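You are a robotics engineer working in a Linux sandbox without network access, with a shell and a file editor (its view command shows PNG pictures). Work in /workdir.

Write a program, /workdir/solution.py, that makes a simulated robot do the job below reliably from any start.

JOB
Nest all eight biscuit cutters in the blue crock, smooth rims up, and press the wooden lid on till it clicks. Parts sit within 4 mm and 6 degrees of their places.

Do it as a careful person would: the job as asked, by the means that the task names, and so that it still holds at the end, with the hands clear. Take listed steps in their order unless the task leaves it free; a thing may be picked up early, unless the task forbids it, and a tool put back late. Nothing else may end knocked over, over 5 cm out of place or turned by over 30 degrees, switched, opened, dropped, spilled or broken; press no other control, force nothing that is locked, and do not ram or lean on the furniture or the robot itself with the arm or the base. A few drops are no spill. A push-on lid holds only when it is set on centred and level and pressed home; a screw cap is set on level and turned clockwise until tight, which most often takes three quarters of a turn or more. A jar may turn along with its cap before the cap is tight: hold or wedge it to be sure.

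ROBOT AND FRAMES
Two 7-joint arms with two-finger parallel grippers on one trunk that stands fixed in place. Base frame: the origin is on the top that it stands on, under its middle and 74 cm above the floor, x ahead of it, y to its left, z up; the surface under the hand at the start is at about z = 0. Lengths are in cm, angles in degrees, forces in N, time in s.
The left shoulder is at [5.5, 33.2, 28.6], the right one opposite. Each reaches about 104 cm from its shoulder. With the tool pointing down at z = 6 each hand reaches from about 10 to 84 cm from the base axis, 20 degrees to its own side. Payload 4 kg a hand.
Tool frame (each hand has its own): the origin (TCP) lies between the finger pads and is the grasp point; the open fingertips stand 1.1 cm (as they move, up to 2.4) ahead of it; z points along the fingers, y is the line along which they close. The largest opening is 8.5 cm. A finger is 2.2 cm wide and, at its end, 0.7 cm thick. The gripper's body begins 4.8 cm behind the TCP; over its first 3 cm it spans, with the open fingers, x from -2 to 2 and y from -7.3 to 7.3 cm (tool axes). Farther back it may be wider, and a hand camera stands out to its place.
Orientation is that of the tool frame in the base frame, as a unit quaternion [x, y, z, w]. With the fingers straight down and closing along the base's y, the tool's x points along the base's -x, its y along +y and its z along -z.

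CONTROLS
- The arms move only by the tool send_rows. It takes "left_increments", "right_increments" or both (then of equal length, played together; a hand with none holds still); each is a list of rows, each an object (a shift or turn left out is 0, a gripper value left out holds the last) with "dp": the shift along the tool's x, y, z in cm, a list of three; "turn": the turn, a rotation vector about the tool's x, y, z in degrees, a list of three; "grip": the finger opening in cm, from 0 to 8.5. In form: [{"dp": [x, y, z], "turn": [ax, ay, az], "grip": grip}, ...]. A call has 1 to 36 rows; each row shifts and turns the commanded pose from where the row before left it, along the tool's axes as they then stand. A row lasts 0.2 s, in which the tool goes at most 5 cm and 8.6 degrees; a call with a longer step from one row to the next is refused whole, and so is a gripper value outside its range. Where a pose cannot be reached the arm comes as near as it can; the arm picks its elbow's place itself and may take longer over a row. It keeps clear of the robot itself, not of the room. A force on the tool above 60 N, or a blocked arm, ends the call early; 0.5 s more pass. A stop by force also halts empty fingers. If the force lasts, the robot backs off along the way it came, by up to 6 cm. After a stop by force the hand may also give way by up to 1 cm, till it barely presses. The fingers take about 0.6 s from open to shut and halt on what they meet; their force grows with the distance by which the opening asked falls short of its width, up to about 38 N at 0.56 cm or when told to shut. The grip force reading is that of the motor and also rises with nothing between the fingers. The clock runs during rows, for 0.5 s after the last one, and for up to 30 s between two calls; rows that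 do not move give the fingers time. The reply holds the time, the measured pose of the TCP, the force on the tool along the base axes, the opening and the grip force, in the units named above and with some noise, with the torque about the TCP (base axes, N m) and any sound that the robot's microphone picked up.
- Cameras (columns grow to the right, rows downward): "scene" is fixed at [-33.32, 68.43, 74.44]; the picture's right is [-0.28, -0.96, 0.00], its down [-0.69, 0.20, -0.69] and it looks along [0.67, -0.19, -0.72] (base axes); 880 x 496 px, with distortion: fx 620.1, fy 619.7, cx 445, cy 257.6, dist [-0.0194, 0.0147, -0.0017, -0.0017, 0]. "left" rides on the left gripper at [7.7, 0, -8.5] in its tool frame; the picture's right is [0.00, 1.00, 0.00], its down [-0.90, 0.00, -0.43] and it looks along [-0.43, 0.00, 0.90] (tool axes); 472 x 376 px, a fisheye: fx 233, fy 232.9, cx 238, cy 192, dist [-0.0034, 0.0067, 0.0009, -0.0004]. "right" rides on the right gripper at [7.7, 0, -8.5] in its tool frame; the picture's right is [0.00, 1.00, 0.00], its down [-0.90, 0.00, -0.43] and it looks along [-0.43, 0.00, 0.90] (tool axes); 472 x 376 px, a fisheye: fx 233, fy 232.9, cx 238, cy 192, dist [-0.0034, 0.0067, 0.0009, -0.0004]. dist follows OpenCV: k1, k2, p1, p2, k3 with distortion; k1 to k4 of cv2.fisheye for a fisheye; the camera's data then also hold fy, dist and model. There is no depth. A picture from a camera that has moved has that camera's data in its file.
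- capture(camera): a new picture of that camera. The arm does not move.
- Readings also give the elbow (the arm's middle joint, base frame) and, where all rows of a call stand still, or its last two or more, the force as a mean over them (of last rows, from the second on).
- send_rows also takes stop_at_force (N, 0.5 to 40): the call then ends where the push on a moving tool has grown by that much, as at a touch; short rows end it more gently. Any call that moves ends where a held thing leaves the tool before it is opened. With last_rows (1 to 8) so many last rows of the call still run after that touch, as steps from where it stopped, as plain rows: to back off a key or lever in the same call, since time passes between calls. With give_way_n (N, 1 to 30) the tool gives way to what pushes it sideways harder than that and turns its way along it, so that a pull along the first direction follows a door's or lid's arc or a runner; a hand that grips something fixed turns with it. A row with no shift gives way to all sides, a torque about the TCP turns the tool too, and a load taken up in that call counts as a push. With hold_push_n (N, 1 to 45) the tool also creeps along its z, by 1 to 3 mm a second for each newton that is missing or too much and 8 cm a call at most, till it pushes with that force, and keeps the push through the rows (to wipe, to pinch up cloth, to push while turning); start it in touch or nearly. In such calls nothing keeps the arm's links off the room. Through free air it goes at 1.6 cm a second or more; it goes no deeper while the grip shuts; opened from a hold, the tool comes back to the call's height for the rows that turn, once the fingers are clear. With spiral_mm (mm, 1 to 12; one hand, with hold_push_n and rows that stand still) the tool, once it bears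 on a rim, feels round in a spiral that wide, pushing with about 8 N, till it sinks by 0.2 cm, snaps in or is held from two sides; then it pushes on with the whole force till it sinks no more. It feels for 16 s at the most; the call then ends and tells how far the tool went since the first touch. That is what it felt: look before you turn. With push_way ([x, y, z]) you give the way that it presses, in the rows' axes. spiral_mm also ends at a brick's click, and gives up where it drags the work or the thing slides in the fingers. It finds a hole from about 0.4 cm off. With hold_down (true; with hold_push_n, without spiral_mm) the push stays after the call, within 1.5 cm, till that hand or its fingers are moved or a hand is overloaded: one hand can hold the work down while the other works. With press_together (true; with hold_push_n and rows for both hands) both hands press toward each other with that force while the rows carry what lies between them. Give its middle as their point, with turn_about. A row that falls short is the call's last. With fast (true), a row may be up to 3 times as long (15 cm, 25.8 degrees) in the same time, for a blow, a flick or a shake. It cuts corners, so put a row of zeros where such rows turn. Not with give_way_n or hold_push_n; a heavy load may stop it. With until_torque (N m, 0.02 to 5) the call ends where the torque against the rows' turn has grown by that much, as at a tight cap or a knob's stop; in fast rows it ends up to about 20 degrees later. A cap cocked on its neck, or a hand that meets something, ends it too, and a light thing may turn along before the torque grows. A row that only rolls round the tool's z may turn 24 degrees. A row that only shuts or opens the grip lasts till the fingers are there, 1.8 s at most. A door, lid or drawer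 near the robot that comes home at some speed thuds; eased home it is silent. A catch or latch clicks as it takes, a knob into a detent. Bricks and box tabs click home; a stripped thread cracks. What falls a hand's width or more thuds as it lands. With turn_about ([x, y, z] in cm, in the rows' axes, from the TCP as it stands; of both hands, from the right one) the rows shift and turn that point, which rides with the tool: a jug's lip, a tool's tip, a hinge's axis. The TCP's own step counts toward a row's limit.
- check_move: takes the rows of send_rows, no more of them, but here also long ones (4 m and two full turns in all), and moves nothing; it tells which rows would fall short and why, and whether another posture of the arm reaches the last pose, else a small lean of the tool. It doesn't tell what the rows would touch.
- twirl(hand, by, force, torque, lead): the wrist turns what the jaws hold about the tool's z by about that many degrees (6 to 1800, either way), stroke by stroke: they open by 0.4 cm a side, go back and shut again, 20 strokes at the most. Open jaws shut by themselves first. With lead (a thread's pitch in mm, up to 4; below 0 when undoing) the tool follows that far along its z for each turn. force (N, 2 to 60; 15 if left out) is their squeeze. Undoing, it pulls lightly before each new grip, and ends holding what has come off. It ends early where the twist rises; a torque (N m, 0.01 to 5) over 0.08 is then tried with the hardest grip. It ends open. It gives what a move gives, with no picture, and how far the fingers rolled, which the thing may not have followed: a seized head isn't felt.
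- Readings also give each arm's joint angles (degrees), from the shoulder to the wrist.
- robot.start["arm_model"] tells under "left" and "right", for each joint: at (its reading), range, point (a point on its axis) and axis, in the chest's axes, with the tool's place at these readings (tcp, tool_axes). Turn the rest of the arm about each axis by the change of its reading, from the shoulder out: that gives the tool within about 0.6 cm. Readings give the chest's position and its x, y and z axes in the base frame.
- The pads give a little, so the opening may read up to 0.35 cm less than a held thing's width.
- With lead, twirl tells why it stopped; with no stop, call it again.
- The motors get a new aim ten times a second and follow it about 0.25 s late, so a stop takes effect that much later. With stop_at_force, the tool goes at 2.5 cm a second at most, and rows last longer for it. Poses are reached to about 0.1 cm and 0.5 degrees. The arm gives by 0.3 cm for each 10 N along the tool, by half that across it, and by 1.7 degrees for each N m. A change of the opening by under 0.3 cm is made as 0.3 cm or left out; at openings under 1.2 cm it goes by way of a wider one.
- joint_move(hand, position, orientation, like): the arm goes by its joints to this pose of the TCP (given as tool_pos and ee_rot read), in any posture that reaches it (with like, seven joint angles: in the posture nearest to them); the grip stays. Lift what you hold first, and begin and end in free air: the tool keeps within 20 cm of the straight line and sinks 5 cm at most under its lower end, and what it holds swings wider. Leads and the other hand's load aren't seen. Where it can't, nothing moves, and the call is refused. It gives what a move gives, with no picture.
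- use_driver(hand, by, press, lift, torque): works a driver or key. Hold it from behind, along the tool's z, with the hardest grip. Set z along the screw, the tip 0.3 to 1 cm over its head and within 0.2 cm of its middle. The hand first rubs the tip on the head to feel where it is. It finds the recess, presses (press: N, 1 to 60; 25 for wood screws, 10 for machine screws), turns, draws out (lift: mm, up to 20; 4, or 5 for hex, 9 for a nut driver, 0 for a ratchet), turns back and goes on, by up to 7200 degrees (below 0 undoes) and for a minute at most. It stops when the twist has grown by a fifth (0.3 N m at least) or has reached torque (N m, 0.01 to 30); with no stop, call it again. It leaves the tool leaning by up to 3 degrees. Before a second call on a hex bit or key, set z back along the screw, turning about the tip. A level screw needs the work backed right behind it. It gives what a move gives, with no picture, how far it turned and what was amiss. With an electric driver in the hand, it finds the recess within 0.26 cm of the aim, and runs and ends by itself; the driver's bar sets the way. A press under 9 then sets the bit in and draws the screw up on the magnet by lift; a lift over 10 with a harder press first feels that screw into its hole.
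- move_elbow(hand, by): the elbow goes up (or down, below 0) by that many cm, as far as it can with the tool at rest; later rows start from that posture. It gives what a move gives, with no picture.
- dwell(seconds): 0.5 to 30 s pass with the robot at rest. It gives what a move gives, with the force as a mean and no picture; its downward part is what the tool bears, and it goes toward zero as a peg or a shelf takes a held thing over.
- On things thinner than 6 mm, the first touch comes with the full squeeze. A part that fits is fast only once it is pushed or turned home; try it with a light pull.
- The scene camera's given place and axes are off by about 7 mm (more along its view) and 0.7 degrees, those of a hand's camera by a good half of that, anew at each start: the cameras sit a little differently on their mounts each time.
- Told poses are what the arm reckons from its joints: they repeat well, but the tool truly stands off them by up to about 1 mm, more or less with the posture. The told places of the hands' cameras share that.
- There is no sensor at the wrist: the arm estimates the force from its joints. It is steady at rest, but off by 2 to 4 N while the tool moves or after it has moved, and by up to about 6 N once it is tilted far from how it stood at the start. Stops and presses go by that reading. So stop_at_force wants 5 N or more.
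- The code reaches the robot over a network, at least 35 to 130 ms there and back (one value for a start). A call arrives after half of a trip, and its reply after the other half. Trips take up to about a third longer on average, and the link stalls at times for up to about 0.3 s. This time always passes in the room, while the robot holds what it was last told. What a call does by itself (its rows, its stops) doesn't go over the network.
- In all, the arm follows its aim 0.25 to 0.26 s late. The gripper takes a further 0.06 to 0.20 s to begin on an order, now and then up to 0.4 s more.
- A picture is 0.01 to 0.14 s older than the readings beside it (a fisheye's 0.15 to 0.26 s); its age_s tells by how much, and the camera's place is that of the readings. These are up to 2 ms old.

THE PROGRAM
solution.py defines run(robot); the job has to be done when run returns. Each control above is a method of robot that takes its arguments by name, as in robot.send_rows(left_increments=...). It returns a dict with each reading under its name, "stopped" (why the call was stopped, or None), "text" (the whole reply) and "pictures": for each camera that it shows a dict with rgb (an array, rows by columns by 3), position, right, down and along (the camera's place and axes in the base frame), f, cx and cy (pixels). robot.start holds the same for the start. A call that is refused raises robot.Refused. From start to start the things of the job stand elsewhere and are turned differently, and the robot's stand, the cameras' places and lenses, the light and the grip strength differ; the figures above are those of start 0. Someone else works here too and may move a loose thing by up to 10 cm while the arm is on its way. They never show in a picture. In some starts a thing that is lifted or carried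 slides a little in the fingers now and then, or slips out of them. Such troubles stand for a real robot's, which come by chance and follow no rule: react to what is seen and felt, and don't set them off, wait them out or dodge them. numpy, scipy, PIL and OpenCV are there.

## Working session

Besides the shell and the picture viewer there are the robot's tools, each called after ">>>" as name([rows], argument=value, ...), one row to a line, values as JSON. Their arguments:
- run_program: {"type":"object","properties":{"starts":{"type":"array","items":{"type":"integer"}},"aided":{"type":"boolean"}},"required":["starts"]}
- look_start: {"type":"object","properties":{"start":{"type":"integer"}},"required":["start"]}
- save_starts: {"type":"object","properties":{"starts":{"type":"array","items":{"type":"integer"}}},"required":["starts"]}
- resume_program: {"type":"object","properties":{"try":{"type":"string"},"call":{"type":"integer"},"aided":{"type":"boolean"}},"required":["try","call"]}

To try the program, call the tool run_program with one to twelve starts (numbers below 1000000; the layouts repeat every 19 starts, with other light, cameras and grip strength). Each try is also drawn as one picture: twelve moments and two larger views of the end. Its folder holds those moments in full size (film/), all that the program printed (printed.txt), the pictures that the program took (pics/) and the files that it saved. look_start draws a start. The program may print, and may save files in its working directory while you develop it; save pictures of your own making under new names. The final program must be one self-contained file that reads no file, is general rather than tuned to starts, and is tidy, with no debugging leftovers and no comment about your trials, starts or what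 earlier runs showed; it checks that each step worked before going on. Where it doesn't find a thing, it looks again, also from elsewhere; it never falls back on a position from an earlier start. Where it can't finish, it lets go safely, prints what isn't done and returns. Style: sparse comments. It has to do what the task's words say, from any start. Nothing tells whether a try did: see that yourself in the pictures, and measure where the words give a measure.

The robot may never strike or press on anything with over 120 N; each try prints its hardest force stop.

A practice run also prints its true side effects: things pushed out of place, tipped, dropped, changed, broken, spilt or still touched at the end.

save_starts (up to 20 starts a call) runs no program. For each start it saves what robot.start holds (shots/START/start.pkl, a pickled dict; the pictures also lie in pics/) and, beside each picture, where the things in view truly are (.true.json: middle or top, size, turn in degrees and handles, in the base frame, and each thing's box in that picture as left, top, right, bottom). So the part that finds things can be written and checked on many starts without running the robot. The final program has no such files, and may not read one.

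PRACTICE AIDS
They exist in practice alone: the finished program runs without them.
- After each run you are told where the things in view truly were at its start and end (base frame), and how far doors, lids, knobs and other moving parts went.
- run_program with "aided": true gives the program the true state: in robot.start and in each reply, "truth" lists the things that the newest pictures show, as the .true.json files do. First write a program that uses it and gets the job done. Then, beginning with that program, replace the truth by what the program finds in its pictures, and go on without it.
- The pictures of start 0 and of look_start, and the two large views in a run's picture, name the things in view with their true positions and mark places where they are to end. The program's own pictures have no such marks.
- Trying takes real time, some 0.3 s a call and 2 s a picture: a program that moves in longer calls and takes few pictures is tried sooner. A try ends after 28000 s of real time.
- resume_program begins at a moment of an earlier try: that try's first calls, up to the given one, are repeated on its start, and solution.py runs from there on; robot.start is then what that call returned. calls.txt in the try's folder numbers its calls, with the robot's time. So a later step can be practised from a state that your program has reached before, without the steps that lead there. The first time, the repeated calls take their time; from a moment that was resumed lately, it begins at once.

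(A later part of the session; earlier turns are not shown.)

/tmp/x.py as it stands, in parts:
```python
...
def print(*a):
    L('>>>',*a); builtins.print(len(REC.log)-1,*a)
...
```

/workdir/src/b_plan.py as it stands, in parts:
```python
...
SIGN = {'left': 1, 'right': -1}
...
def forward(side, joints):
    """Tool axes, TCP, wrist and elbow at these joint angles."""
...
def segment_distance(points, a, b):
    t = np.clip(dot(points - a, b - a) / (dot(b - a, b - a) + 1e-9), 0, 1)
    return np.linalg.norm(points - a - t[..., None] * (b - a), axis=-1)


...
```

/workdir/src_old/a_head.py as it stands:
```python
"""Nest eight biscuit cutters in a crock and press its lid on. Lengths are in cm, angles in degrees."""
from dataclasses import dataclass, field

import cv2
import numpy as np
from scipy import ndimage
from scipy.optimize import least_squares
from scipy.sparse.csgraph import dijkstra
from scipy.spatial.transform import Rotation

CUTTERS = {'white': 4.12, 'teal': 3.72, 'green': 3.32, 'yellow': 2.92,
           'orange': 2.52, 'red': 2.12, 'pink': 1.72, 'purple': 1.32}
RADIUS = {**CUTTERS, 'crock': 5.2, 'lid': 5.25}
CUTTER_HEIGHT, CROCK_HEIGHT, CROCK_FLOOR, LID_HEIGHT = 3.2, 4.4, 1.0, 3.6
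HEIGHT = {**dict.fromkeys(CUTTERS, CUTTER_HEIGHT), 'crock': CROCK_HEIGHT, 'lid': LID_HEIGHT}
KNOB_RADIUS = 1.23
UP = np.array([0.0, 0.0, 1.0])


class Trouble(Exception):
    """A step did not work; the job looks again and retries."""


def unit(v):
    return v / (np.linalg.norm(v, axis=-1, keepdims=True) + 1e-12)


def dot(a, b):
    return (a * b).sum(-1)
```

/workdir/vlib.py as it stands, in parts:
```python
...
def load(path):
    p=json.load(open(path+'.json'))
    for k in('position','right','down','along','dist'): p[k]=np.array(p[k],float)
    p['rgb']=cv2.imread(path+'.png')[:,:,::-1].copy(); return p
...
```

```bash
cd /workdir && cat > t24.py <<'E'
from tl import *
import glob
S=lambda s:np.array([SIGN[s],1]*3+[SIGN[s]])
rows=[]
for f in sorted(glob.glob('runs/0*/log.pkl')):
    if f<'runs/007': continue
    log=pickle.load(open(f,'rb')); last=log[0][2]
    for i,(n,k,r) in enumerate(log):
        if n.startswith('joint_move'):
            s=k['hand']; a=np.array(last[s+'_joint angles']); b=np.array(r[s+'_joint angles']) if not r['stopped'] else np.array(k['like'])
            ax,t,w,e=forward(s,np.linspace(a,b,21)*S(s)); sink=min(t[0,2],t[-1,2])-t[:,2].min(); dev=segment_distance(t,t[0],t[-1]).max()
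            tilt=np.degrees(np.arccos(-ax[:,2,2])); up=np.degrees(np.arccos(np.clip(ax[:,2]@ax[0,2],-1,1))); roll=np.degrees(np.arcsin(abs(ax[:,2,1]))).max()
            rows.append(dict(f=f[5:16],i=i,d=abs(b-a),T=r['clock']-last['clock'],sink=sink,dev=dev,tilt=tilt.max()-max(tilt[0],tilt[-1]),up=up.max(),upend=up[-1],roll=roll,held=bool(r.get('hold')),stop=bool(r['stopped']),len=np.linalg.norm(np.diff(t,axis=0),axis=1).sum(),zmin=t[:,2].min(),prev=log[i-1][0][:7]))
        if 'clock' in r: last=r
pickle.dump(rows,open('jm.pkl','wb'))
E
python3 t24.py; python3 - <<'E'
import pickle,numpy as np,cv2
rows=pickle.load(open('/workdir/jm.pkl','rb'))
im=np.full((900,1300,3),255,np.uint8)
for r in rows:
    x=r['d'].max(); c=(0,0,255) if r['held'] else (255,0,0)
    cv2.circle(im,(int(x*4),int(890-r['T']*50)),2 if r['prev']=='capture' else 4,c,-1 if r['prev']=='capture' else 1)
cv2.imwrite('/tmp/a.png',im)
for r in sorted(rows,key=lambda r:-(r['T']-r['d'].max()/20-0.9*(r['prev']=='capture')))[:40]:
    print(r['f'],r['i'],r['prev'],r['d'].round().astype(int),'T %.1f x %.1f'%(r['T'],r['T']-r['d'].max()/20),*[f'{k} {r[k]:.0f}' for k in('len','sink','zmin','dev','tilt','up','upend','roll')],'H'*r['held'])
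E
```

```text
014_start4/ 156 send_ro [  1   2   0  11   0  20 149] T 11.8 x 4.4 len 16 sink 1 zmin 8 dev 1 tilt 0 up 90 upend 90 roll 43 H
014_start4/ 36 send_ro [29  6  0 44 93 20 70] T 8.7 x 4.0 len 18 sink 1 zmin 8 dev 5 tilt 0 up 37 upend 29 roll 24 H
014_start9/ 282 send_ro [26  2  3 25 65  6 56] T 7.2 x 4.0 len 10 sink 2 zmin 8 dev 2 tilt 0 up 41 upend 41 roll 4 H
012_start7/ 31 send_ro [ 16  26  33  14  97  27 147] T 11.1 x 3.7 len 28 sink 0 zmin 6 dev 10 tilt 0 up 49 upend 40 roll 28 
014_start4/ 186 joint_m [  7   3   2  29  20  15 126] T 9.9 x 3.6 len 20 sink 0 zmin 10 dev 2 tilt 0 up 90 upend 90 roll 42 H
014_start9/ 201 send_ro [6 4 2 1 7 4 1] T 3.8 x 3.5 len 1 sink 0 zmin 8 dev 0 tilt 0 up 10 upend 10 roll 0 H
014_start16 130 send_ro [ 10  13   4  41  17  20 171] T 11.5 x 3.0 len 10 sink 0 zmin 9 dev 0 tilt 0 up 90 upend 90 roll 46 H
014_start12 63 send_ro [ 50  10   2  24  81  19 100] T 7.9 x 2.9 len 22 sink 4 zmin 6 dev 9 tilt 0 up 86 upend 86 roll 28 H
012_start3/ 86 send_ro [  4   7   4   9  31   6 158] T 10.6 x 2.7 len 6 sink 0 zmin 9 dev 1 tilt 0 up 83 upend 83 roll 43 H
012_start3/ 222 send_ro [53  8  3 29 93 19 97] T 7.5 x 2.7 len 29 sink 3 zmin 6 dev 6 tilt 0 up 86 upend 86 roll 25 H
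014_start16 35 send_ro [  5   9   2  11  11  23 168] T 10.9 x 2.5 len 3 sink 0 zmin 8 dev 0 tilt 0 up 90 upend 90 roll 45 H
014_start11 61 send_ro [26  1  2 24 51  5 69] T 5.9 x 2.5 len 11 sink 1 zmin 8 dev 1 tilt 0 up 30 upend 29 roll 12 H
014_start9/ 243 send_ro [11  8  0  4 69 18 52] T 5.8 x 2.3 len 15 sink 0 zmin 8 dev 5 tilt 0 up 54 upend 54 roll 19 H
014_start11 171 send_ro [17 22  0 28 52 18 40] T 4.9 x 2.3 len 14 sink 1 zmin 8 dev 3 tilt 0 up 53 upend 53 roll 8 H
014_start4/ 64 send_ro [58  1  2 32 53  8 69] T 5.7 x 2.3 len 26 sink 1 zmin 9 dev 2 tilt 0 up 47 upend 47 roll 9 H
014_start9/ 202 joint_m [ 37  13   3  15  48  21 121] T 8.3 x 2.2 len 10 sink 2 zmin 6 dev 4 tilt 0 up 80 upend 80 roll 33 H
014_start6/ 63 send_ro [43  2  3 12 67  9 87] T 6.5 x 2.2 len 15 sink 4 zmin 5 dev 7 tilt 0 up 71 upend 71 roll 20 H
014_start16 198 joint_m [14 14  2  8 46 16 65] T 5.4 x 2.1 len 11 sink 2 zmin 8 dev 3 tilt 0 up 53 upend 53 roll 15 H
014_start6/ 36 send_ro [ 21  10   2  19  31  56 142] T 9.2 x 2.1 len 24 sink 0 zmin 9 dev 1 tilt 0 up 90 upend 90 roll 43 H
012_start3/ 126 send_ro [40  8  2 27 80 19 92] T 6.7 x 2.1 len 18 sink 3 zmin 5 dev 8 tilt 0 up 67 upend 67 roll 19 H
014_start9/ 37 joint_m [ 39  16   1  16  83  24 102] T 7.2 x 2.1 len 24 sink 3 zmin 5 dev 10 tilt 0 up 81 upend 81 roll 26 H
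014_start12 104 send_ro [18 10  2  5 80  5 44] T 6.1 x 2.1 len 21 sink 3 zmin 6 dev 6 tilt 0 up 56 upend 56 roll 3 H
012_start3/ 194 send_ro [ 24   1   3  13  27  12 158] T 10.0 x 2.1 len 4 sink 1 zmin 8 dev 1 tilt 0 up 90 upend 90 roll 44 H
014_start11 35 send_ro [ 18   4   2   1  18   2 171] T 10.6 x 2.0 len 8 sink 0 zmin 9 dev 0 tilt 0 up 90 upend 90 roll 45 H
014_start9/ 323 send_ro [  3   8   4  12   5  11 171] T 10.6 x 2.0 len 4 sink 0 zmin 9 dev 0 tilt 0 up 90 upend 90 roll 45 H
014_start6/ 252 joint_m [ 12  12   3  11  32   7 144] T 9.2 x 2.0 len 17 sink 0 zmin 10 dev 2 tilt 0 up 90 upend 90 roll 42 H
014_start16 61 send_ro [31 15  3 16 48 28 59] T 4.9 x 2.0 len 10 sink 2 zmin 7 dev 3 tilt 0 up 56 upend 56 roll 12 H
014_start9/ 104 send_ro [  7   2   2   2  12   8 168] T 10.2 x 1.8 len 9 sink 0 zmin 9 dev 0 tilt 0 up 83 upend 83 roll 41 H
012_start7/ 38 send_ro [14  9  2  2 63  4 79] T 5.7 x 1.7 len 11 sink 0 zmin 8 dev 3 tilt 0 up 29 upend 29 roll 7 H
014_start11 198 send_ro [  9   5   4  22  19  17 174] T 10.4 x 1.7 len 5 sink 0 zmin 8 dev 0 tilt 0 up 90 upend 90 roll 45 H
014_start9/ 133 joint_m [36  4  1 19 68  1 82] T 5.8 x 1.7 len 18 sink 3 zmin 6 dev 4 tilt 0 up 73 upend 73 roll 19 H
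014_start11 103 joint_m [ 26  18   1  30  17  31 174] T 10.4 x 1.7 len 24 sink 0 zmin 8 dev 3 tilt 0 up 90 upend 90 roll 46 H
014_start9/ 351 send_ro [ 13   8   0  36 105  29  13] T 6.9 x 1.7 len 19 sink 1 zmin 9 dev 6 tilt 0 up 63 upend 63 roll 20 H
014_start11 102 send_ro [8 2 2 1 9 7 1] T 2.1 x 1.6 len 6 sink 0 zmin 9 dev 0 tilt 0 up 0 upend 0 roll 0 H
014_start4/ 105 send_ro [22  0  1 21 82  8 93] T 6.3 x 1.6 len 14 sink 1 zmin 7 dev 6 tilt 0 up 44 upend 44 roll 12 H
009_start45 239 send_ro [28  9  2 14  2  4 31] T 3.1 x 1.6 len 29 sink 0 zmin 8 dev 2 tilt 0 up 0 upend 0 roll 0 
014_start16 102 send_ro [ 3  3  2 20 75 32 32] T 5.3 x 1.6 len 22 sink 0 zmin 9 dev 4 tilt 0 up 47 upend 47 roll 1 H
008_start27 195 send_ro [ 15  26   8  54  72  10 115] T 7.3 x 1.5 len 23 sink 3 zmin 7 dev 3 tilt 0 up 15 upend 9 roll 3 H
014_start12 195 joint_m [1 4 1 6 3 1 4] T 1.8 x 1.5 len 3 sink 0 zmin 8 dev 0 tilt 0 up 0 upend 0 roll 0 
014_start6/ 105 joint_m [ 45  15   0   2  87  10 106] T 6.8 x 1.5 len 23 sink 3 zmin 6 dev 5 tilt 0 up 63 upend 63 roll 20 H/workdir/t24.py:12: RuntimeWarning: invalid value encountered in arccos
  tilt=np.degrees(np.arccos(-ax[:,2,2])); up=np.degrees(np.arccos(np.clip(ax[:,2]@ax[0,2],-1,1))); roll=np.degrees(np.arcsin(abs(ax[:,2,1]))).max()
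```

```bash
cd /workdir; ls; wc -l src/*.py; cat mk.sh; cat src/a_head.py src/b_plan.py
```

```text
dev_aided.py
dev_flip.py
dev_j.py
dev_log.py
dev_ref.py
dev_slip.py
devlib.py
ev.py
held.pkl
jm.pkl
lay.py
layouts.py
mk.sh
pics
pl.sh
replay.py
rows.pkl
runs
shots
solution.py
src
src_old
src_v1
start0
t1.py
t10.py
t11.py
t12.py
t13.py
t14.py
t15.py
t16.py
t17.py
t18.py
t19.py
t2.py
t20.py
t21.py
t22.py
t23.py
t24.py
t3.py
t4.py
t5.py
t6.py
t7.py
t8.py
t9.py
t_fk.py
t_kin.py
t_show.py
t_show2.py
tl.py
tw.pkl
v
vlib.py
   52 src/a_head.py
  194 src/b_plan.py
  307 src/c_see.py
   80 src/d_arm.py
  555 src/e_job.py
 1188 total
#!/bin/sh
cd /workdir
cat src/a_head.py src/b_plan.py src/c_see.py src/d_arm.py src/e_job.py $1 > solution.py && python3 -c "import solution"
"""Nest eight biscuit cutters in a crock and press its lid on. Lengths are in cm, angles in degrees."""
import itertools
from contextlib import suppress
from dataclasses import dataclass

import cv2
import numpy as np
from scipy import ndimage
from scipy.optimize import least_squares
from scipy.sparse.csgraph import dijkstra
from scipy.spatial.transform import Rotation

CUTTERS = {'white': 4.12, 'teal': 3.72, 'green': 3.32, 'yellow': 2.92,
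           'orange': 2.52, 'red': 2.12, 'pink': 1.72, 'purple': 1.32}
RADIUS = {**CUTTERS, 'crock': 5.2, 'lid': 5.25}
CUTTER_HEIGHT, CROCK_HEIGHT, CROCK_FLOOR, LID_HEIGHT = 3.2, 4.4, 1.0, 3.6
HEIGHT = {**dict.fromkeys(CUTTERS, CUTTER_HEIGHT), 'crock': CROCK_HEIGHT, 'lid': LID_HEIGHT}
KNOB_RADIUS = 1.23
UP = np.array([0.0, 0.0, 1.0])


class Trouble(Exception):
    """A step did not work; the job looks again and retries."""


def unit(v):
    return v / (np.linalg.norm(v, axis=-1, keepdims=True) + 1e-12)


def dot(a, b):
    return (a * b).sum(-1)


def ramp(x, low, high):
    return np.clip((x - low) / (high - low), 0, 1)


def lattice(*axes):
    return np.stack(np.meshgrid(*axes, indexing='ij'), -1)


def ring(axis, count):
    """Unit vectors all round each axis."""
    first = unit(np.cross(axis, [0.6, 0.7, 0.39]))[..., None, :]
    angles = np.linspace(0, 2 * np.pi, count, endpoint=False)[:, None]
    return np.cos(angles) * first + np.sin(angles) * np.cross(axis[..., None, :], first)


def apart(a, b):
    """Distance in plan."""
    return np.linalg.norm(a[..., :2] - b[..., :2], axis=-1)


# ---------------------------------------------------------------- arm geometry
# A pose is (x, y, z, yaw, pitch): the fingers always close along a level line.

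SIGN = {'left': 1, 'right': -1}
OTHER = {'left': 'right', 'right': 'left'}
UPPER_ARM, FOREARM, WRIST_TO_TCP, ELBOW_OFFSET = 42.1, 31.4, 31.0, 1.2
MAX_OPENING = 8.5
MAST = (np.array([0.0, 0, 8]), np.array([-20.0, 0, 92]), 4.0)


def shoulder(side):
    return np.array([6.0, 33.0 * SIGN[side], 28.6])


def tool_axes(pose):
    yaw, pitch = np.radians(pose[..., 3]), np.radians(pose[..., 4])
    cy, sy, cp, sp = np.cos(yaw), np.sin(yaw), np.cos(pitch), np.sin(pitch)
    return np.stack([np.stack([-cp * cy, -cp * sy, sp], -1), np.stack([-sy, cy, 0 * cy], -1),
                     np.stack([-sp * cy, -sp * sy, -cp], -1)], -1)


def raised(pose, dz):
    return pose + np.array([0, 0, dz, 0, 0])


def pose_at(side, point, in_tool, yaw, pitch):
    """Poses that bring the tool point in_tool to the base point."""
    yaw, pitch = np.broadcast_arrays(np.asarray(yaw, float), np.asarray(pitch, float))
    pose = np.zeros(yaw.shape + (5,))
    pose[..., 3], pose[..., 4] = yaw, pitch
    pose[..., :3] = point - np.einsum('...ij,...j->...i', tool_axes(pose), np.asarray(in_tool, float))
    return unwound(side, pose)


def unwound(side, pose, roll=0.0):
    """The same poses, with whole turns added to the yaw so that the last joint is nearest to roll."""
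    pose = np.array(pose, float)
    pose[..., 3] += 360 * np.round((posture(side, pose)[..., 6] - roll) / 360)
    return pose


def posture(side, pose):
    """Joint angles, in the left arm's senses, with the elbow straight up."""
    axes = tool_axes(pose)
    along = axes[..., 2]
    wrist = pose[..., :3] - WRIST_TO_TCP * along
    reach = wrist - shoulder(side)
    span = np.linalg.norm(reach, axis=-1)
    out = unit(reach * [1, 1, 0])
    bend = np.arccos(np.clip((span ** 2 - UPPER_ARM ** 2 - FOREARM ** 2) / (2 * UPPER_ARM * FOREARM), -1, 1))
    lift = np.arcsin(reach[..., 2] / span) + np.arctan2(FOREARM * np.sin(bend), UPPER_ARM + FOREARM * np.cos(bend))
    elbow = shoulder(side) + UPPER_ARM * (np.cos(lift)[..., None] * out + np.sin(lift)[..., None] * UP)
    fore = unit(wrist - elbow)
    normal, hinge = np.cross(UP, out), unit(np.cross(fore, along))
    joints = np.stack([-np.arctan2(out[..., 1], out[..., 0]), np.pi / 2 - lift, 0 * lift, bend,
                       np.arctan2(dot(np.cross(normal, hinge), fore), dot(normal, hinge)),
                       np.arccos(np.clip(dot(fore, along), -1, 1)),
                       np.arctan2(dot(np.cross(-hinge, axes[..., 1]), along), dot(-hinge, axes[..., 1]))], -1)
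    joints = np.degrees(joints)
    joints[..., 6] += 360 * np.round((180 - joints[..., 0] - pose[..., 3] - joints[..., 6]) / 360)
    return joints


def forward(side, joints):
    """Tool axes, TCP, wrist and elbow at these joint angles."""
    upper = Rotation.from_euler('ZY', joints[..., :2] * [-1, 1], degrees=True)
    fore = upper * Rotation.from_euler('ZY', joints[..., 2:4], degrees=True)
    axes = (fore * Rotation.from_euler('ZYZ', joints[..., 4:] + [0, 0, 180], degrees=True)).as_matrix()
    elbow = shoulder(side) + upper.apply([0, ELBOW_OFFSET, UPPER_ARM])
    wrist = elbow + fore.apply([0, -ELBOW_OFFSET, FOREARM])
    return axes, wrist + WRIST_TO_TCP * axes[..., 2], wrist, elbow


def joint_slack(joints):
    """Degrees left before a joint limit or a singular posture is too near."""
    return np.min([joints[..., 3] - 22, 2 * (140 - joints[..., 3]), 110 - abs(joints[..., 4]),
                   joints[..., 5] - 16, 109 - joints[..., 5], 163 - abs(joints[..., 6]),
                   130 - abs(joints[..., 0])], axis=0)


def fingertip(width):
    """How far the fingertips stand ahead of the TCP at this opening."""
    return np.sqrt(5.72 ** 2 - (width / 2 - 0.49) ** 2) - 3.26


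def hand_balls(width):
    """The hand's outline in the tool frame, as rows of x, y, z and radius."""
    half, tip = width / 2, fingertip(width)
    side = [(x, half + y, tip - back, 0) for x in (-1.1, 0, 1.1)
            for y, back in ((0, 0), (0.75, 0), (1.1, 1), (1.5, 2), (0, 2))]
    side += [(x, half + y, tip - 3.3, 0) for x in (-2, 0, 2) for y in (1.5, 3.1)]
    side += [(0, half + 1.4, tip - 5.2, 2), (0, 5, -6.5, 2.1), (0, 4.6, -8, 2.1), (0, 1.5, -6.8, 2.1),
             (-5.7, 2.2, -7, 0), (-5.7, 2.2, -12.5, 0), (-3.5, 2.2, -7, 0),
             (6.2, 2.8, -14.5, 2.3), (10.2, 1.6, -9.3, 0), (8.8, 1.6, -7, 0), (6.2, 1.6, -8.2, 0), (7.5, 1.6, -11.2, 0)]
    middle = [(0, 0, -z, 4.0) for z in (11, 14, 18, 22)] + [(0, 0, -27, 5.2), (0, 0, -WRIST_TO_TCP, 6.0), (-5.7, 0, -7, 0)]
    return np.array(side + [(x, -y, z, r) for x, y, z, r in side] + middle, float)


def segment_distance(points, a, b):
    t = np.clip(dot(points - a, b - a) / (dot(b - a, b - a) + 1e-9), 0, 1)
    return np.linalg.norm(points - a - t[..., None] * (b - a), axis=-1)


MAP_X, MAP_Y = np.arange(-10.0, 90), np.arange(-50.0, 100)


@dataclass
class Room:
    """What the arms have to keep clear of."""
    far_wall: float
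    left_wall: float
    clutter: np.ndarray
    cylinders: dict
    limbs: dict
    refused: list

    def clutter_height(self, points):
        cell = np.round(points[..., :2] - [MAP_X[0], MAP_Y[0]]).astype(int).clip(0, np.array(self.clutter.shape) - 1)
        return self.clutter[cell[..., 0], cell[..., 1]]

    def clearance(self, side, joints, balls, skip=()):
        axes, tcp, wrist, elbow = forward(side, joints)
        hand = tcp[:, None] + balls[:, :3] @ axes.transpose(0, 2, 1)
        share = np.linspace(0, 0.8, 5)[None, :, None]
        points = np.concatenate([hand, elbow[:, None] * (1 - share) + wrist[:, None] * share,
                                 elbow[:, None] * (1 - share[:, 1:4]) + shoulder(side) * share[:, 1:4]], 1)
        radii = np.concatenate([balls[:, 3], [7.5, 6.5, 5.5, 5, 5, 6, 5.5, 5.5]])
        gaps = np.minimum(self.far_wall - points[..., 0], self.left_wall - points[..., 1])
        gaps = np.minimum(gaps, points[..., 2] - self.clutter_height(points) + 0.5)
        for a, b, r in [MAST, *self.limbs.get(OTHER[side], ())]:
            gaps = np.minimum(gaps, segment_distance(points, a, b) - r)
        near = np.min([np.linalg.norm(hand - shoulder(s), axis=-1) - 7.5 for s in SIGN], 0)
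        stand = [(0, 0, 8.0, 11.0)] + [(*shoulder(s)[:2], 5.0, 36.0) for s in SIGN]
        for x, y, r, top in stand + [c for name, c in self.cylinders.items() if name not in skip]:
            near = np.minimum(near, np.maximum(np.hypot(hand[..., 0] - x, hand[..., 1] - y) - r, hand[..., 2] - top))
        return np.minimum((gaps - radii).min(1), (near - balls[:, 3]).min(1))

    def strain(self, side, stages, balls, skip=()):
        """How awkward each candidate is over all its stages; infinite where it won't do."""
        joints = [posture(side, poses) for poses in stages]
        slack = np.min([joint_slack(q) for q in joints], 0)
        for q, goal in itertools.product(joints, self.refused):
            slack[abs(q - goal).max(1) < 10] = 0
        strain = np.full(len(slack), np.inf)
        able = np.flatnonzero(slack > 0)
        if len(able):
            gap = np.min([self.clearance(side, q[able], balls, skip) for q in joints], 0)
            strain[able] = 20 * np.maximum(2.5 - gap, 0) ** 2 + 0.1 * np.maximum(15 - slack[able], 0) ** 2
            strain[able[gap < 0.4]] = np.inf
        return strain

    def route(self, side, start, start_pose, goal_pose, balls, stride):
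        """Poses along a clear way through joint space, found on a random road map. No leg turns a joint beyond stride."""
        weights = np.array([0.8, 0.8, 0.4, 0.6, 0.3, 0.5, 0.15])
        ends = np.array([start, posture(side, goal_pose)])
        gap, slack = self.clearance(side, ends, balls), joint_slack(ends)

        def free(joints):
            from_ends = np.linalg.norm((joints[:, None] - ends) * weights, axis=-1)
            return ((self.clearance(side, joints, balls) >= np.minimum(1.2, (gap - 0.15 + 0.04 * from_ends).min(1)))
                    & (joint_slack(joints) >= min(0, slack.min()) - 2))

        def edge_free(a, b):
            return abs(b - a).max() < stride and free(np.linspace(a, b, int(np.linalg.norm((b - a) * weights)) + 2)).all()

        if edge_free(*ends):
            return [goal_pose]
        rng = np.random.default_rng(stride)
        for spread in (0.5, 1.0, 2.0):
            share = rng.uniform(-0.2, 1.2, (1500, 1)).clip(0, 1)
            share = np.where(rng.random((1500, 5)) < 0.5, share, rng.random((1500, 5)).round())
            poses = start_pose + share * (goal_pose - start_pose) + rng.normal(size=(1500, 5)) * spread * [9, 9, 5, 35, 12]
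            poses[:, 2] = np.maximum(poses[:, 2], min(start_pose[2], goal_pose[2]))
            poses[:, 4] = poses[:, 4].clip(min(start_pose[4], goal_pose[4], -25), max(start_pose[4], goal_pose[4], 30))
            poses = np.vstack([start_pose, goal_pose, poses[free(posture(side, poses))][:130]])
            nodes = np.vstack([start, posture(side, poses[1:])])
            lengths = np.linalg.norm((nodes[:, None] - nodes) * weights, axis=-1) + 8
            passed = set()
            for _ in range(400):
                cost, before = dijkstra(lengths ** 1.1, indices=1, return_predecessors=True)
                if not np.isfinite(cost[0]):
                    break
                way = [0]
                while way[-1] != 1:
                    way.append(before[way[-1]])
                for i, j in zip(way, way[1:]):
                    if (i, j) not in passed and not edge_free(nodes[i], nodes[j]):
                        lengths[i, j] = lengths[j, i] = 0
                        break
                    passed.add((i, j))
                else:
                    return list(poses[way[1:]])
        raise Trouble(f'no clear way for the {side} arm')
```

```bash
cd /workdir; cat src/c_see.py
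```

```text
# ---------------------------------------------------------------- seeing
# A thing's anchor is the centre of its plainest circle.

TABLE_RGB = np.array([160.0, 140.0, 112.0], np.float32)
# hue, hue tolerance and least saturation, in a picture balanced on the table's colour
COLOURS = {'teal': (-148, 17, 0.20), 'green': (138, 34, 0.17), 'yellow': (84, 11, 0.33), 'orange': (56, 10, 0.33),
           'red': (31, 15, 0.30), 'pink': (-2, 22, 0.15), 'purple': (-66, 30, 0.14), 'crock': (-120, 15, 0.17),
           'lid': (50, 14, 0.22)}
BEAD = 0.12
ANCHOR_HEIGHT = {**dict.fromkeys(CUTTERS, CUTTER_HEIGHT - 0.08), 'crock': 3.6, 'lid': 1.2}
# the corners of each thing's section, as radius and height over the anchor
PROFILES = {name: np.array([(r, -0.03), (r - 0.05, -ANCHOR_HEIGHT[name])]) for name, r in CUTTERS.items()}
PROFILES['crock'] = np.array([(5.1, -0.1), (5.2, -0.6), (4.75, 0.8)])
PROFILES['lid'] = np.array([(5.25, 0.0), (5.25, -1.2), (5.1, 0.2)])


class View:
    """A picture of a hand's fisheye camera. The mount corrects the camera's told place and axes."""

    def __init__(self, picture, mount, gain=1.0):
        self.lens, self.found = picture, set()
        self.told = np.array(picture['position']), np.array([picture[k] for k in ('right', 'down', 'along')]).T
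        self.remount(mount)
        self.rgb = picture['rgb'].astype(np.float32) * gain
        smooth = cv2.GaussianBlur(self.rgb, (0, 0), 0.7)
        red, green, blue = np.log(smooth + 10).transpose(2, 0, 1)
        a, b = (red - green) / 2 ** 0.5, (red + green - 2 * blue) / 6 ** 0.5
        hue, saturation, value = np.degrees(np.arctan2(b - 0.1, a - 0.04)), np.hypot(a - 0.04, b - 0.1), smooth.max(2)
        self.like = {name: ramp(abs((hue - h + 180) % 360 - 180), 1.4 * dh, 0.7 * dh) * ramp(saturation, 0.75 * s, 1.2 * s)
                     for name, (h, dh, s) in COLOURS.items()}
        self.table = (b > np.interp(value, [40, 100, 190], [0.21, 0.15, 0.065])) & (b < 0.42) & (abs(a - 0.42 * b) < 0.055)
        self.like['white'] = ramp(np.hypot(a - 0.01, b - 0.02), 0.17, 0.1) * ramp(value, 60, 100) * ~self.table

    def remount(self, mount):
        self.position, self.axes = mounted(*self.told, mount)

    def project(self, points):
        seen = ((points - self.position) @ self.axes).astype(np.float32)
        across = np.hypot(seen[..., 0], seen[..., 1]) + 1e-6
        angle = np.arctan2(across, seen[..., 2])
        scale = angle * np.polyval(np.float32([*self.lens['dist'][::-1], 1]), np.minimum(angle, 1.4) ** 2) / across
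        focal, centre = np.float32([[self.lens['f'], self.lens['fy']], [self.lens['cx'], self.lens['cy']]])
        return seen[..., :2] * scale[..., None] * focal + centre

    @staticmethod
    def read(image, pixels):
        rows = pixels.reshape(len(pixels), -1, 2)
        return cv2.remap(image, rows, None, cv2.INTER_LINEAR).reshape(pixels.shape[:-1] + image.shape[2:])

    def sample(self, image, points):
        return self.read(image, self.project(points))

    def balance(self):
        """The gains that give the table, the commonest colour ahead of the robot, its standard colour."""
        top = self.sample(self.rgb, lattice(np.arange(12, 56.0), np.arange(-8, 40.0), [0.0])).reshape(-1, 3)
        top = np.log(top[top.min(1) > 25])
        tint = top - top[:, 1:2]
        alike = np.linalg.norm(tint[:, None] - tint, axis=-1) < 0.06
        table = alike[alike.sum(1).argmax()]
        return TABLE_RGB / np.exp(np.median(tint[table], 0) + np.median(top[table, 1]))

    def edge(self, points, across, reach):
        """The contrast across the edge at these points, their pixels, and a step outward."""
        pixels = self.project(points)
        step = unit(self.project(points + 0.1 * across) - pixels) * np.float32(reach)
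        contrast = np.linalg.norm(self.read(self.rgb, pixels - step) - self.read(self.rgb, pixels + step), axis=-1)
        return contrast / (contrast + 40), pixels, step

    def support(self, name, anchors, axes, reach=1.2, nested=False):
        """How plainly each edge of the thing shows, all round, for each anchor and axis."""
        outward = ring(axes, 64)
        anchors, axes, found = anchors[:, None], axes[..., None, :], []
        rim = anchors + (RADIUS[name] - BEAD) * outward
        across = unit(np.cross(rim - self.position, np.cross(axes, outward)))
        if name in CUTTERS:
            colour = self.sample(self.like[name], rim)
            found += [colour * self.edge(rim + side * BEAD * across, across, reach)[0] for side in (1, -1)]
        if not nested:
            lean = np.stack([dot(outward, across), dot(axes, across)], -1)
            corner = PROFILES[name][(lean @ PROFILES[name].T).argmax(-1)]
            contrast, pixels, step = self.edge(anchors + corner[..., :1] * outward + corner[..., 1:] * axes, across, reach)
            inside, outside = (self.read(self.like[name], pixels + side * 2.5 * step) for side in (-1, 1))
            found.append(contrast * inside * (1 - outside))
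        return np.stack(found, -1)

    def fit(self, name, anchor, axis=UP, spread=1.0, hinge=None, nested=False):
        """Fits the thing's edges near the anchor; given a hinge, it may also be tilted about that line."""
        ray = unit(anchor - self.position)
        pixel = np.linalg.norm(anchor - self.position) / self.lens['f']
        size = RADIUS[name] / pixel
        moves = np.vstack([ring(ray, 4)[:2], ray * self.lens['f'] / size]) * pixel
        step = max(spread / pixel / 7, 1.0)
        steps = lattice(np.arange(-7, 8), np.arange(-7, 8), [0], [0]).reshape(-1, 4)
        near = lattice(*[[0, -1, 1]] * 3, [0] if hinge is None else [0, -1, 1]).reshape(-1, 4)
        for _ in range(40):
            anchors = anchor + step * steps[:, :3] @ moves
            axes = axis if hinge is None else unit(axis + np.outer(step * steps[:, 3] / size, np.cross(hinge, axis)))
            best = self.support(name, anchors, axes, max(0.8 * step, 1.0), nested).mean((1, 2)).argmax()
            anchor, axis = anchors[best], axis if hinge is None else axes[best]
            if best == 0 or steps is not near:
                step *= 0.5
            steps = near
            if step < 0.06:
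                break
        support = self.support(name, anchor[None], axis, nested=nested)[0]
        return Fit(anchor, axis, float(support.mean()), float((support.max(1) > 0.2).mean()))

    def has(self, name, anchor, axis=UP, within=0.3, least=0.2):
        """Whether the thing shows where it is due."""
        fit, ray = self.fit(name, anchor, axis, 0.6), unit(anchor - self.position)
        depth = (fit.anchor - anchor) @ ray
        return fit.score > least and abs(depth) < 4 * within and np.linalg.norm(fit.anchor - anchor - depth * ray) < within

    def at_height(self, point, height):
        """The point on the same line of sight at that height."""
        return self.position + (point - self.position) * (height - self.position[2]) / (point[2] - self.position[2])

    def shows(self, point):
        column, row = self.project(point)
        return 10 < column < self.rgb.shape[1] - 10 and 10 < row < self.rgb.shape[0] - 50

    def guesses(self, name, count):
        """The places where the picture has most of a ring or disc of the thing's colour and size."""
        cell = 0.3
        places = lattice(np.arange(-5, 85, cell), np.arange(-35, 95, cell), [ANCHOR_HEIGHT[name]])[:, :, 0]
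        from_middle = np.linalg.norm(lattice(*[np.arange(-24, 25) * cell] * 2), axis=-1) - RADIUS[name]
        body = (from_middle < 0) & (from_middle > (-0.6 if name in CUTTERS else -1.2))
        halo = (from_middle > 0.8) & (from_middle < 1.8)
        score = cv2.filter2D(self.sample(self.like[name], places), -1, body / body.sum() - 0.8 * halo / halo.sum())
        peaks = (score == ndimage.maximum_filter(score, 13)) & (score > 0.15)
        return places[peaks][np.argsort(-score[peaks])[:count]]

    def find(self, name, expected=None):
        """The thing standing on the table, or None. Away from where it is expected it has to show more plainly."""
        def standing(guess, least_score, least_cover):
            if apart(guess, self.position) > 1.6 * (self.position[2] - guess[2]):
                return None
            fit = self.fit(name, guess)
            anchor = self.at_height(fit.anchor, ANCHOR_HEIGHT[name])
            seen, due = (np.linalg.norm(point - self.position) for point in (fit.anchor, anchor))
            size_error = (RADIUS[name] / seen - RADIUS[name] / due) * self.lens['f']
            if fit.score > least_score and fit.cover > least_cover and abs(size_error + 0.5) < 1.2 + 0.04 * RADIUS[name] * self.lens['f'] / due:
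                return Fit(anchor, UP, fit.score, fit.cover)
            return None

        plain = 0.5 if name in CUTTERS and name != 'white' else 0.43
        fits = [standing(expected, 0.28, 0.5)] if expected is not None and self.shows(expected) else []
        if not any(fit and fit.score > plain for fit in fits):
            fits += [standing(guess, plain, 0.75) for guess in self.guesses(name, 2)]
        return max(filter(None, fits), key=lambda fit: fit.score, default=None)

    def bare_table(self):
        table = cv2.morphologyEx(np.uint8(self.table), cv2.MORPH_OPEN, np.ones((3, 3)))
        patches = ndimage.label(table)[0]
        return np.float32(np.bincount(patches.ravel(), table.ravel())[patches] > 1500)

    def table_edges(self):
        """How far ahead and to the left the picture shows the table to end in a long straight edge."""
        xs, ys = np.arange(10, 100, 0.25), np.arange(0, 110, 0.25)
        table = self.sample(self.bare_table(), lattice(xs, ys, [0.0]))[..., 0] > 0.5
        edges = []
        for ends in ((table * xs[:, None]).max(0), (table * ys).max(1)):
            straight = (abs(ends[:, None] - ends) < 0.3).sum(1) > 40
            edges.append((ends * straight).max())
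        return np.array(edges)

    def skyline(self):
        """For each cell of the map, the least height at which the table can be seen past it."""
        levels = np.arange(0, 30, 2.0)
        clear = self.sample(self.bare_table(), lattice(MAP_X, MAP_Y, levels)) > 0.9
        clear[..., -1] = True
        return levels[clear.argmax(-1)]


@dataclass
class Fit:
    anchor: np.ndarray
    axis: np.ndarray
    score: float
    cover: float


def middle_of(name, anchor, axis):
    return anchor + (HEIGHT[name] / 2 - ANCHOR_HEIGHT[name]) * axis


def envelope(name, fit):
    """The upright cylinder round a thing: x, y, radius and top."""
    x, y, z = middle_of(name, fit.anchor, fit.axis)
    lean, half = np.hypot(*fit.axis[:2]), HEIGHT[name] / 2
    return x, y, np.hypot(RADIUS[name], half * lean), z + RADIUS[name] * lean + half * abs(fit.axis[2])


def mounted(position, axes, mount):
    return position + axes @ mount[:3], axes @ Rotation.from_rotvec(mount[3:], degrees=True).as_matrix()


@dataclass
class Sighting:
    side: str
    position: np.ndarray
    axes: np.ndarray
    ray: np.ndarray
    height: float
    landmark: int


def sighted(sightings, mount):
    """Where the lines of sight meet the heights of their things."""
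    positions, axes = mounted(np.array([s.position for s in sightings]), np.array([s.axes for s in sightings]), mount)
    rays = np.einsum('nij,nj->ni', axes, [s.ray for s in sightings])
    return positions + rays * (([s.height for s in sightings] - positions[:, 2]) / rays[:, 2])[:, None]


class Scene:
    """What the pictures have shown: the things' places, the walls, the clutter and the cameras' mounts."""

    def __init__(self, pictures):
        self.mounts = {side: np.zeros(6) for side in SIGN}
        self.gains = {side: View(pictures[side], self.mounts[side]).balance() for side in SIGN}
        self.calibrated, self.charted = set(), {side: [] for side in SIGN}
        self.latest, self.sightings = {}, []
        self.fallen, self.lost = {}, {}
        self.landmarks = itertools.count()
        self.touched = set()
        self.walls = np.array([55.0, 38.0])
        self.skyline = np.full((len(MAP_X), len(MAP_Y)), 28.0)

    def place(self, name):
        sighting = self.latest.get(name)
        return sighted([sighting], self.mounts[sighting.side])[0] if sighting else None

    def knows(self, name):
        return name in self.latest or name in self.fallen

    def last_known(self, name):
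        if name in self.fallen:
            return self.fallen[name].anchor
        return self.place(name) if name in self.latest else self.lost.get(name)

    def lose(self, name, near):
        """Forgets where the thing is, but for a point to begin the search at."""
        self.lost[name] = np.array([*near[:2], ANCHOR_HEIGHT[name]])
        self.latest.pop(name, None)
        self.fallen.pop(name, None)

    def study(self, side, picture, names):
        """Looks in the picture for these things standing on the table."""
        view = View(picture, self.mounts[side], self.gains[side])
        for name in names:
            before = self.place(name)
            fit = view.find(name, self.last_known(name))
            if fit is None:
                continue
            doubt = 0.4 if side in self.calibrated else 3.0
            unmoved = before is not None and name not in self.touched and apart(before, fit.anchor) < doubt
            landmark = self.latest[name].landmark if unmoved else next(self.landmarks)
            ray = unit(fit.anchor - view.position)
            self.latest[name] = Sighting(side, *view.told, ray @ view.axes, ANCHOR_HEIGHT[name], landmark)
            self.touched.discard(name)
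            view.found.add(name)
            if fit.cover > 0.9 and ray[2] < -0.6:
                self.sightings.append(self.latest[name])
        if side in self.calibrated:
            self.calibrate(side)
        self.chart(side, view)
        return view

    def calibrate(self, side):
        """Finds the mount with which the sightings of each landmark agree. Returns whether there are enough."""
        sightings = [s for s in self.sightings if s.side == side]
        group = np.unique([s.landmark for s in sightings], return_inverse=True)[1]
        if len(sightings) - len(set(group)) < 4:
            return False
        rays = np.array([s.axes @ s.ray for s in sightings])
        weights = -rays[:, 2] / (0.03 + 0.0012 * np.array([s.position[2] for s in sightings]))

        def errors(mount):
            places = sighted(sightings, mount)[:, :2]
            means = np.stack([np.bincount(group, p * weights ** 2) / np.bincount(group, weights ** 2) for p in places.T], 1)
            return np.concatenate([((places - means[group]) * weights[:, None]).ravel(), mount / 0.6])

        self.mounts[side] = least_squares(errors, self.mounts[side], loss='soft_l1').x
        if side not in self.calibrated:
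            self.calibrated.add(side)
            for view in self.charted[side]:
                self.chart(side, view)
        return True

    def chart(self, side, view):
        view.remount(self.mounts[side])
        if side not in self.calibrated:
            self.charted[side].append(view)
        if view.position[2] > 22:
            self.walls = np.maximum(self.walls, view.table_edges() - (0.6 if side in self.calibrated else 2.2))
        self.skyline = np.minimum(self.skyline, view.skyline())

    def room(self, limbs, refused):
        cells = lattice(MAP_X, MAP_Y)
        cylinders = {name: (*self.place(name)[:2], RADIUS[name], HEIGHT[name]) for name in self.latest}
        for x, y, radius, _ in cylinders.values():
            self.skyline[apart(cells, np.array([x, y])) < radius + 2.5] = 0
        cylinders.update({name: envelope(name, fit) for name, fit in self.fallen.items()})
        inside = (cells[..., 0] > 15) & (cells < self.walls - 2).all(-1)
        clutter = ndimage.grey_opening(self.skyline * inside, 2)
        return Room(*self.walls, ndimage.maximum_filter(clutter, 5), cylinders, limbs, refused)
```

```bash
cd /workdir; cat src/d_arm.py
```

```text
# ---------------------------------------------------------------- moving one arm

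class Arm:
    def __init__(self, robot, side):
        self.robot, self.side = robot, side
        self.senses = np.array([SIGN[side], 1] * 3 + [SIGN[side]])
        self.sounds = ''
        self.read(robot.start)
        self.resync()

    def read(self, reply):
        """Takes in the readings. Returns why the call was stopped, or None."""
        self.position = np.array(reply[f'{self.side}_tool_pos'])
        self.axes = Rotation.from_quat(reply[f'{self.side}_ee_rot']).as_matrix()
        self.width = reply[f'{self.side}_width']
        self.joints = reply[f'{self.side}_joint angles'] * self.senses
        self.sounds += str(reply.get('heard', ''))
        return reply['stopped']

    def resync(self):
        """Takes the measured pose for the commanded one."""
        self.aim, self.aim_axes = self.position, self.axes
        yaw = np.degrees(np.arctan2(-self.axes[0, 1], self.axes[1, 1]))
        pitch = np.degrees(np.arctan2(self.axes[2, 0], -self.axes[2, 2]))
        self.pose = unwound(self.side, [*self.position, yaw, pitch], self.joints[6])

    def clicked(self):
        return 'snap' in self.sounds or 'click' in self.sounds

    def limbs(self):
        axes, tcp, wrist, elbow = forward(self.side, self.joints)
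        return [(shoulder(self.side), elbow, 6.5), (elbow, wrist, 6.5), (wrist, tcp - 7 * axes[:, 2], 10.0)]

    def swing(self, pose):
        """Goes to the pose by the joints, with the elbow up."""
        turn = Rotation.from_matrix(tool_axes(pose)).as_quat()
        stopped = self.read(self.robot.joint_move(hand=self.side, position=pose[:3].tolist(), orientation=turn.tolist(),
                                                  like=(posture(self.side, pose) * self.senses).tolist()))
        self.pose, self.aim, self.aim_axes = pose, pose[:3], tool_axes(pose)
        return self.settle(stopped)

    def move(self, *waypoints, speed=2.0, **options):
        """Goes straight through the waypoints, easing at each. Returns why it was stopped, or None."""
        poses, last = [], self.pose
        for goal in waypoints:
            change = goal - last
            count = int(np.ceil(max(np.linalg.norm(change[:3]) / speed, np.hypot(*change[3:]) / 6, 0.1))) + 2
            steps = np.minimum(np.minimum(np.arange(count) + 1, count - np.arange(count)), 3)
            poses += list(last + np.outer(steps.cumsum() / steps.sum(), change))
            last = goal
        for first in range(0, len(poses), 36):
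            rows = []
            for pose in poses[first:first + 36]:
                axes = tool_axes(pose)
                turn = Rotation.from_matrix(self.aim_axes.T @ axes).as_rotvec(degrees=True)
                rows.append({'dp': ((pose[:3] - self.aim) @ self.aim_axes).tolist(), 'turn': turn.tolist()})
                self.pose, self.aim, self.aim_axes = pose, pose[:3], axes
            stopped = self.settle(self.send(rows, **options))
            if stopped:
                return stopped
        return None

    def settle(self, stopped):
        if not stopped and np.linalg.norm(self.position - self.aim) > 0.7:
            stopped = f'the {self.side} arm fell short'
        if stopped:
            self.resync()
        return stopped

    def send(self, rows, **options):
        return self.read(self.robot.send_rows(**{f'{self.side}_increments': rows}, **options))

    def grip(self, width):
        self.send([{'grip': float(min(width, MAX_OPENING))}])

    def picture(self):
        self.read(self.robot.dwell(seconds=0.5))
        return self.robot.capture(camera=self.side)['pictures'][self.side]
```

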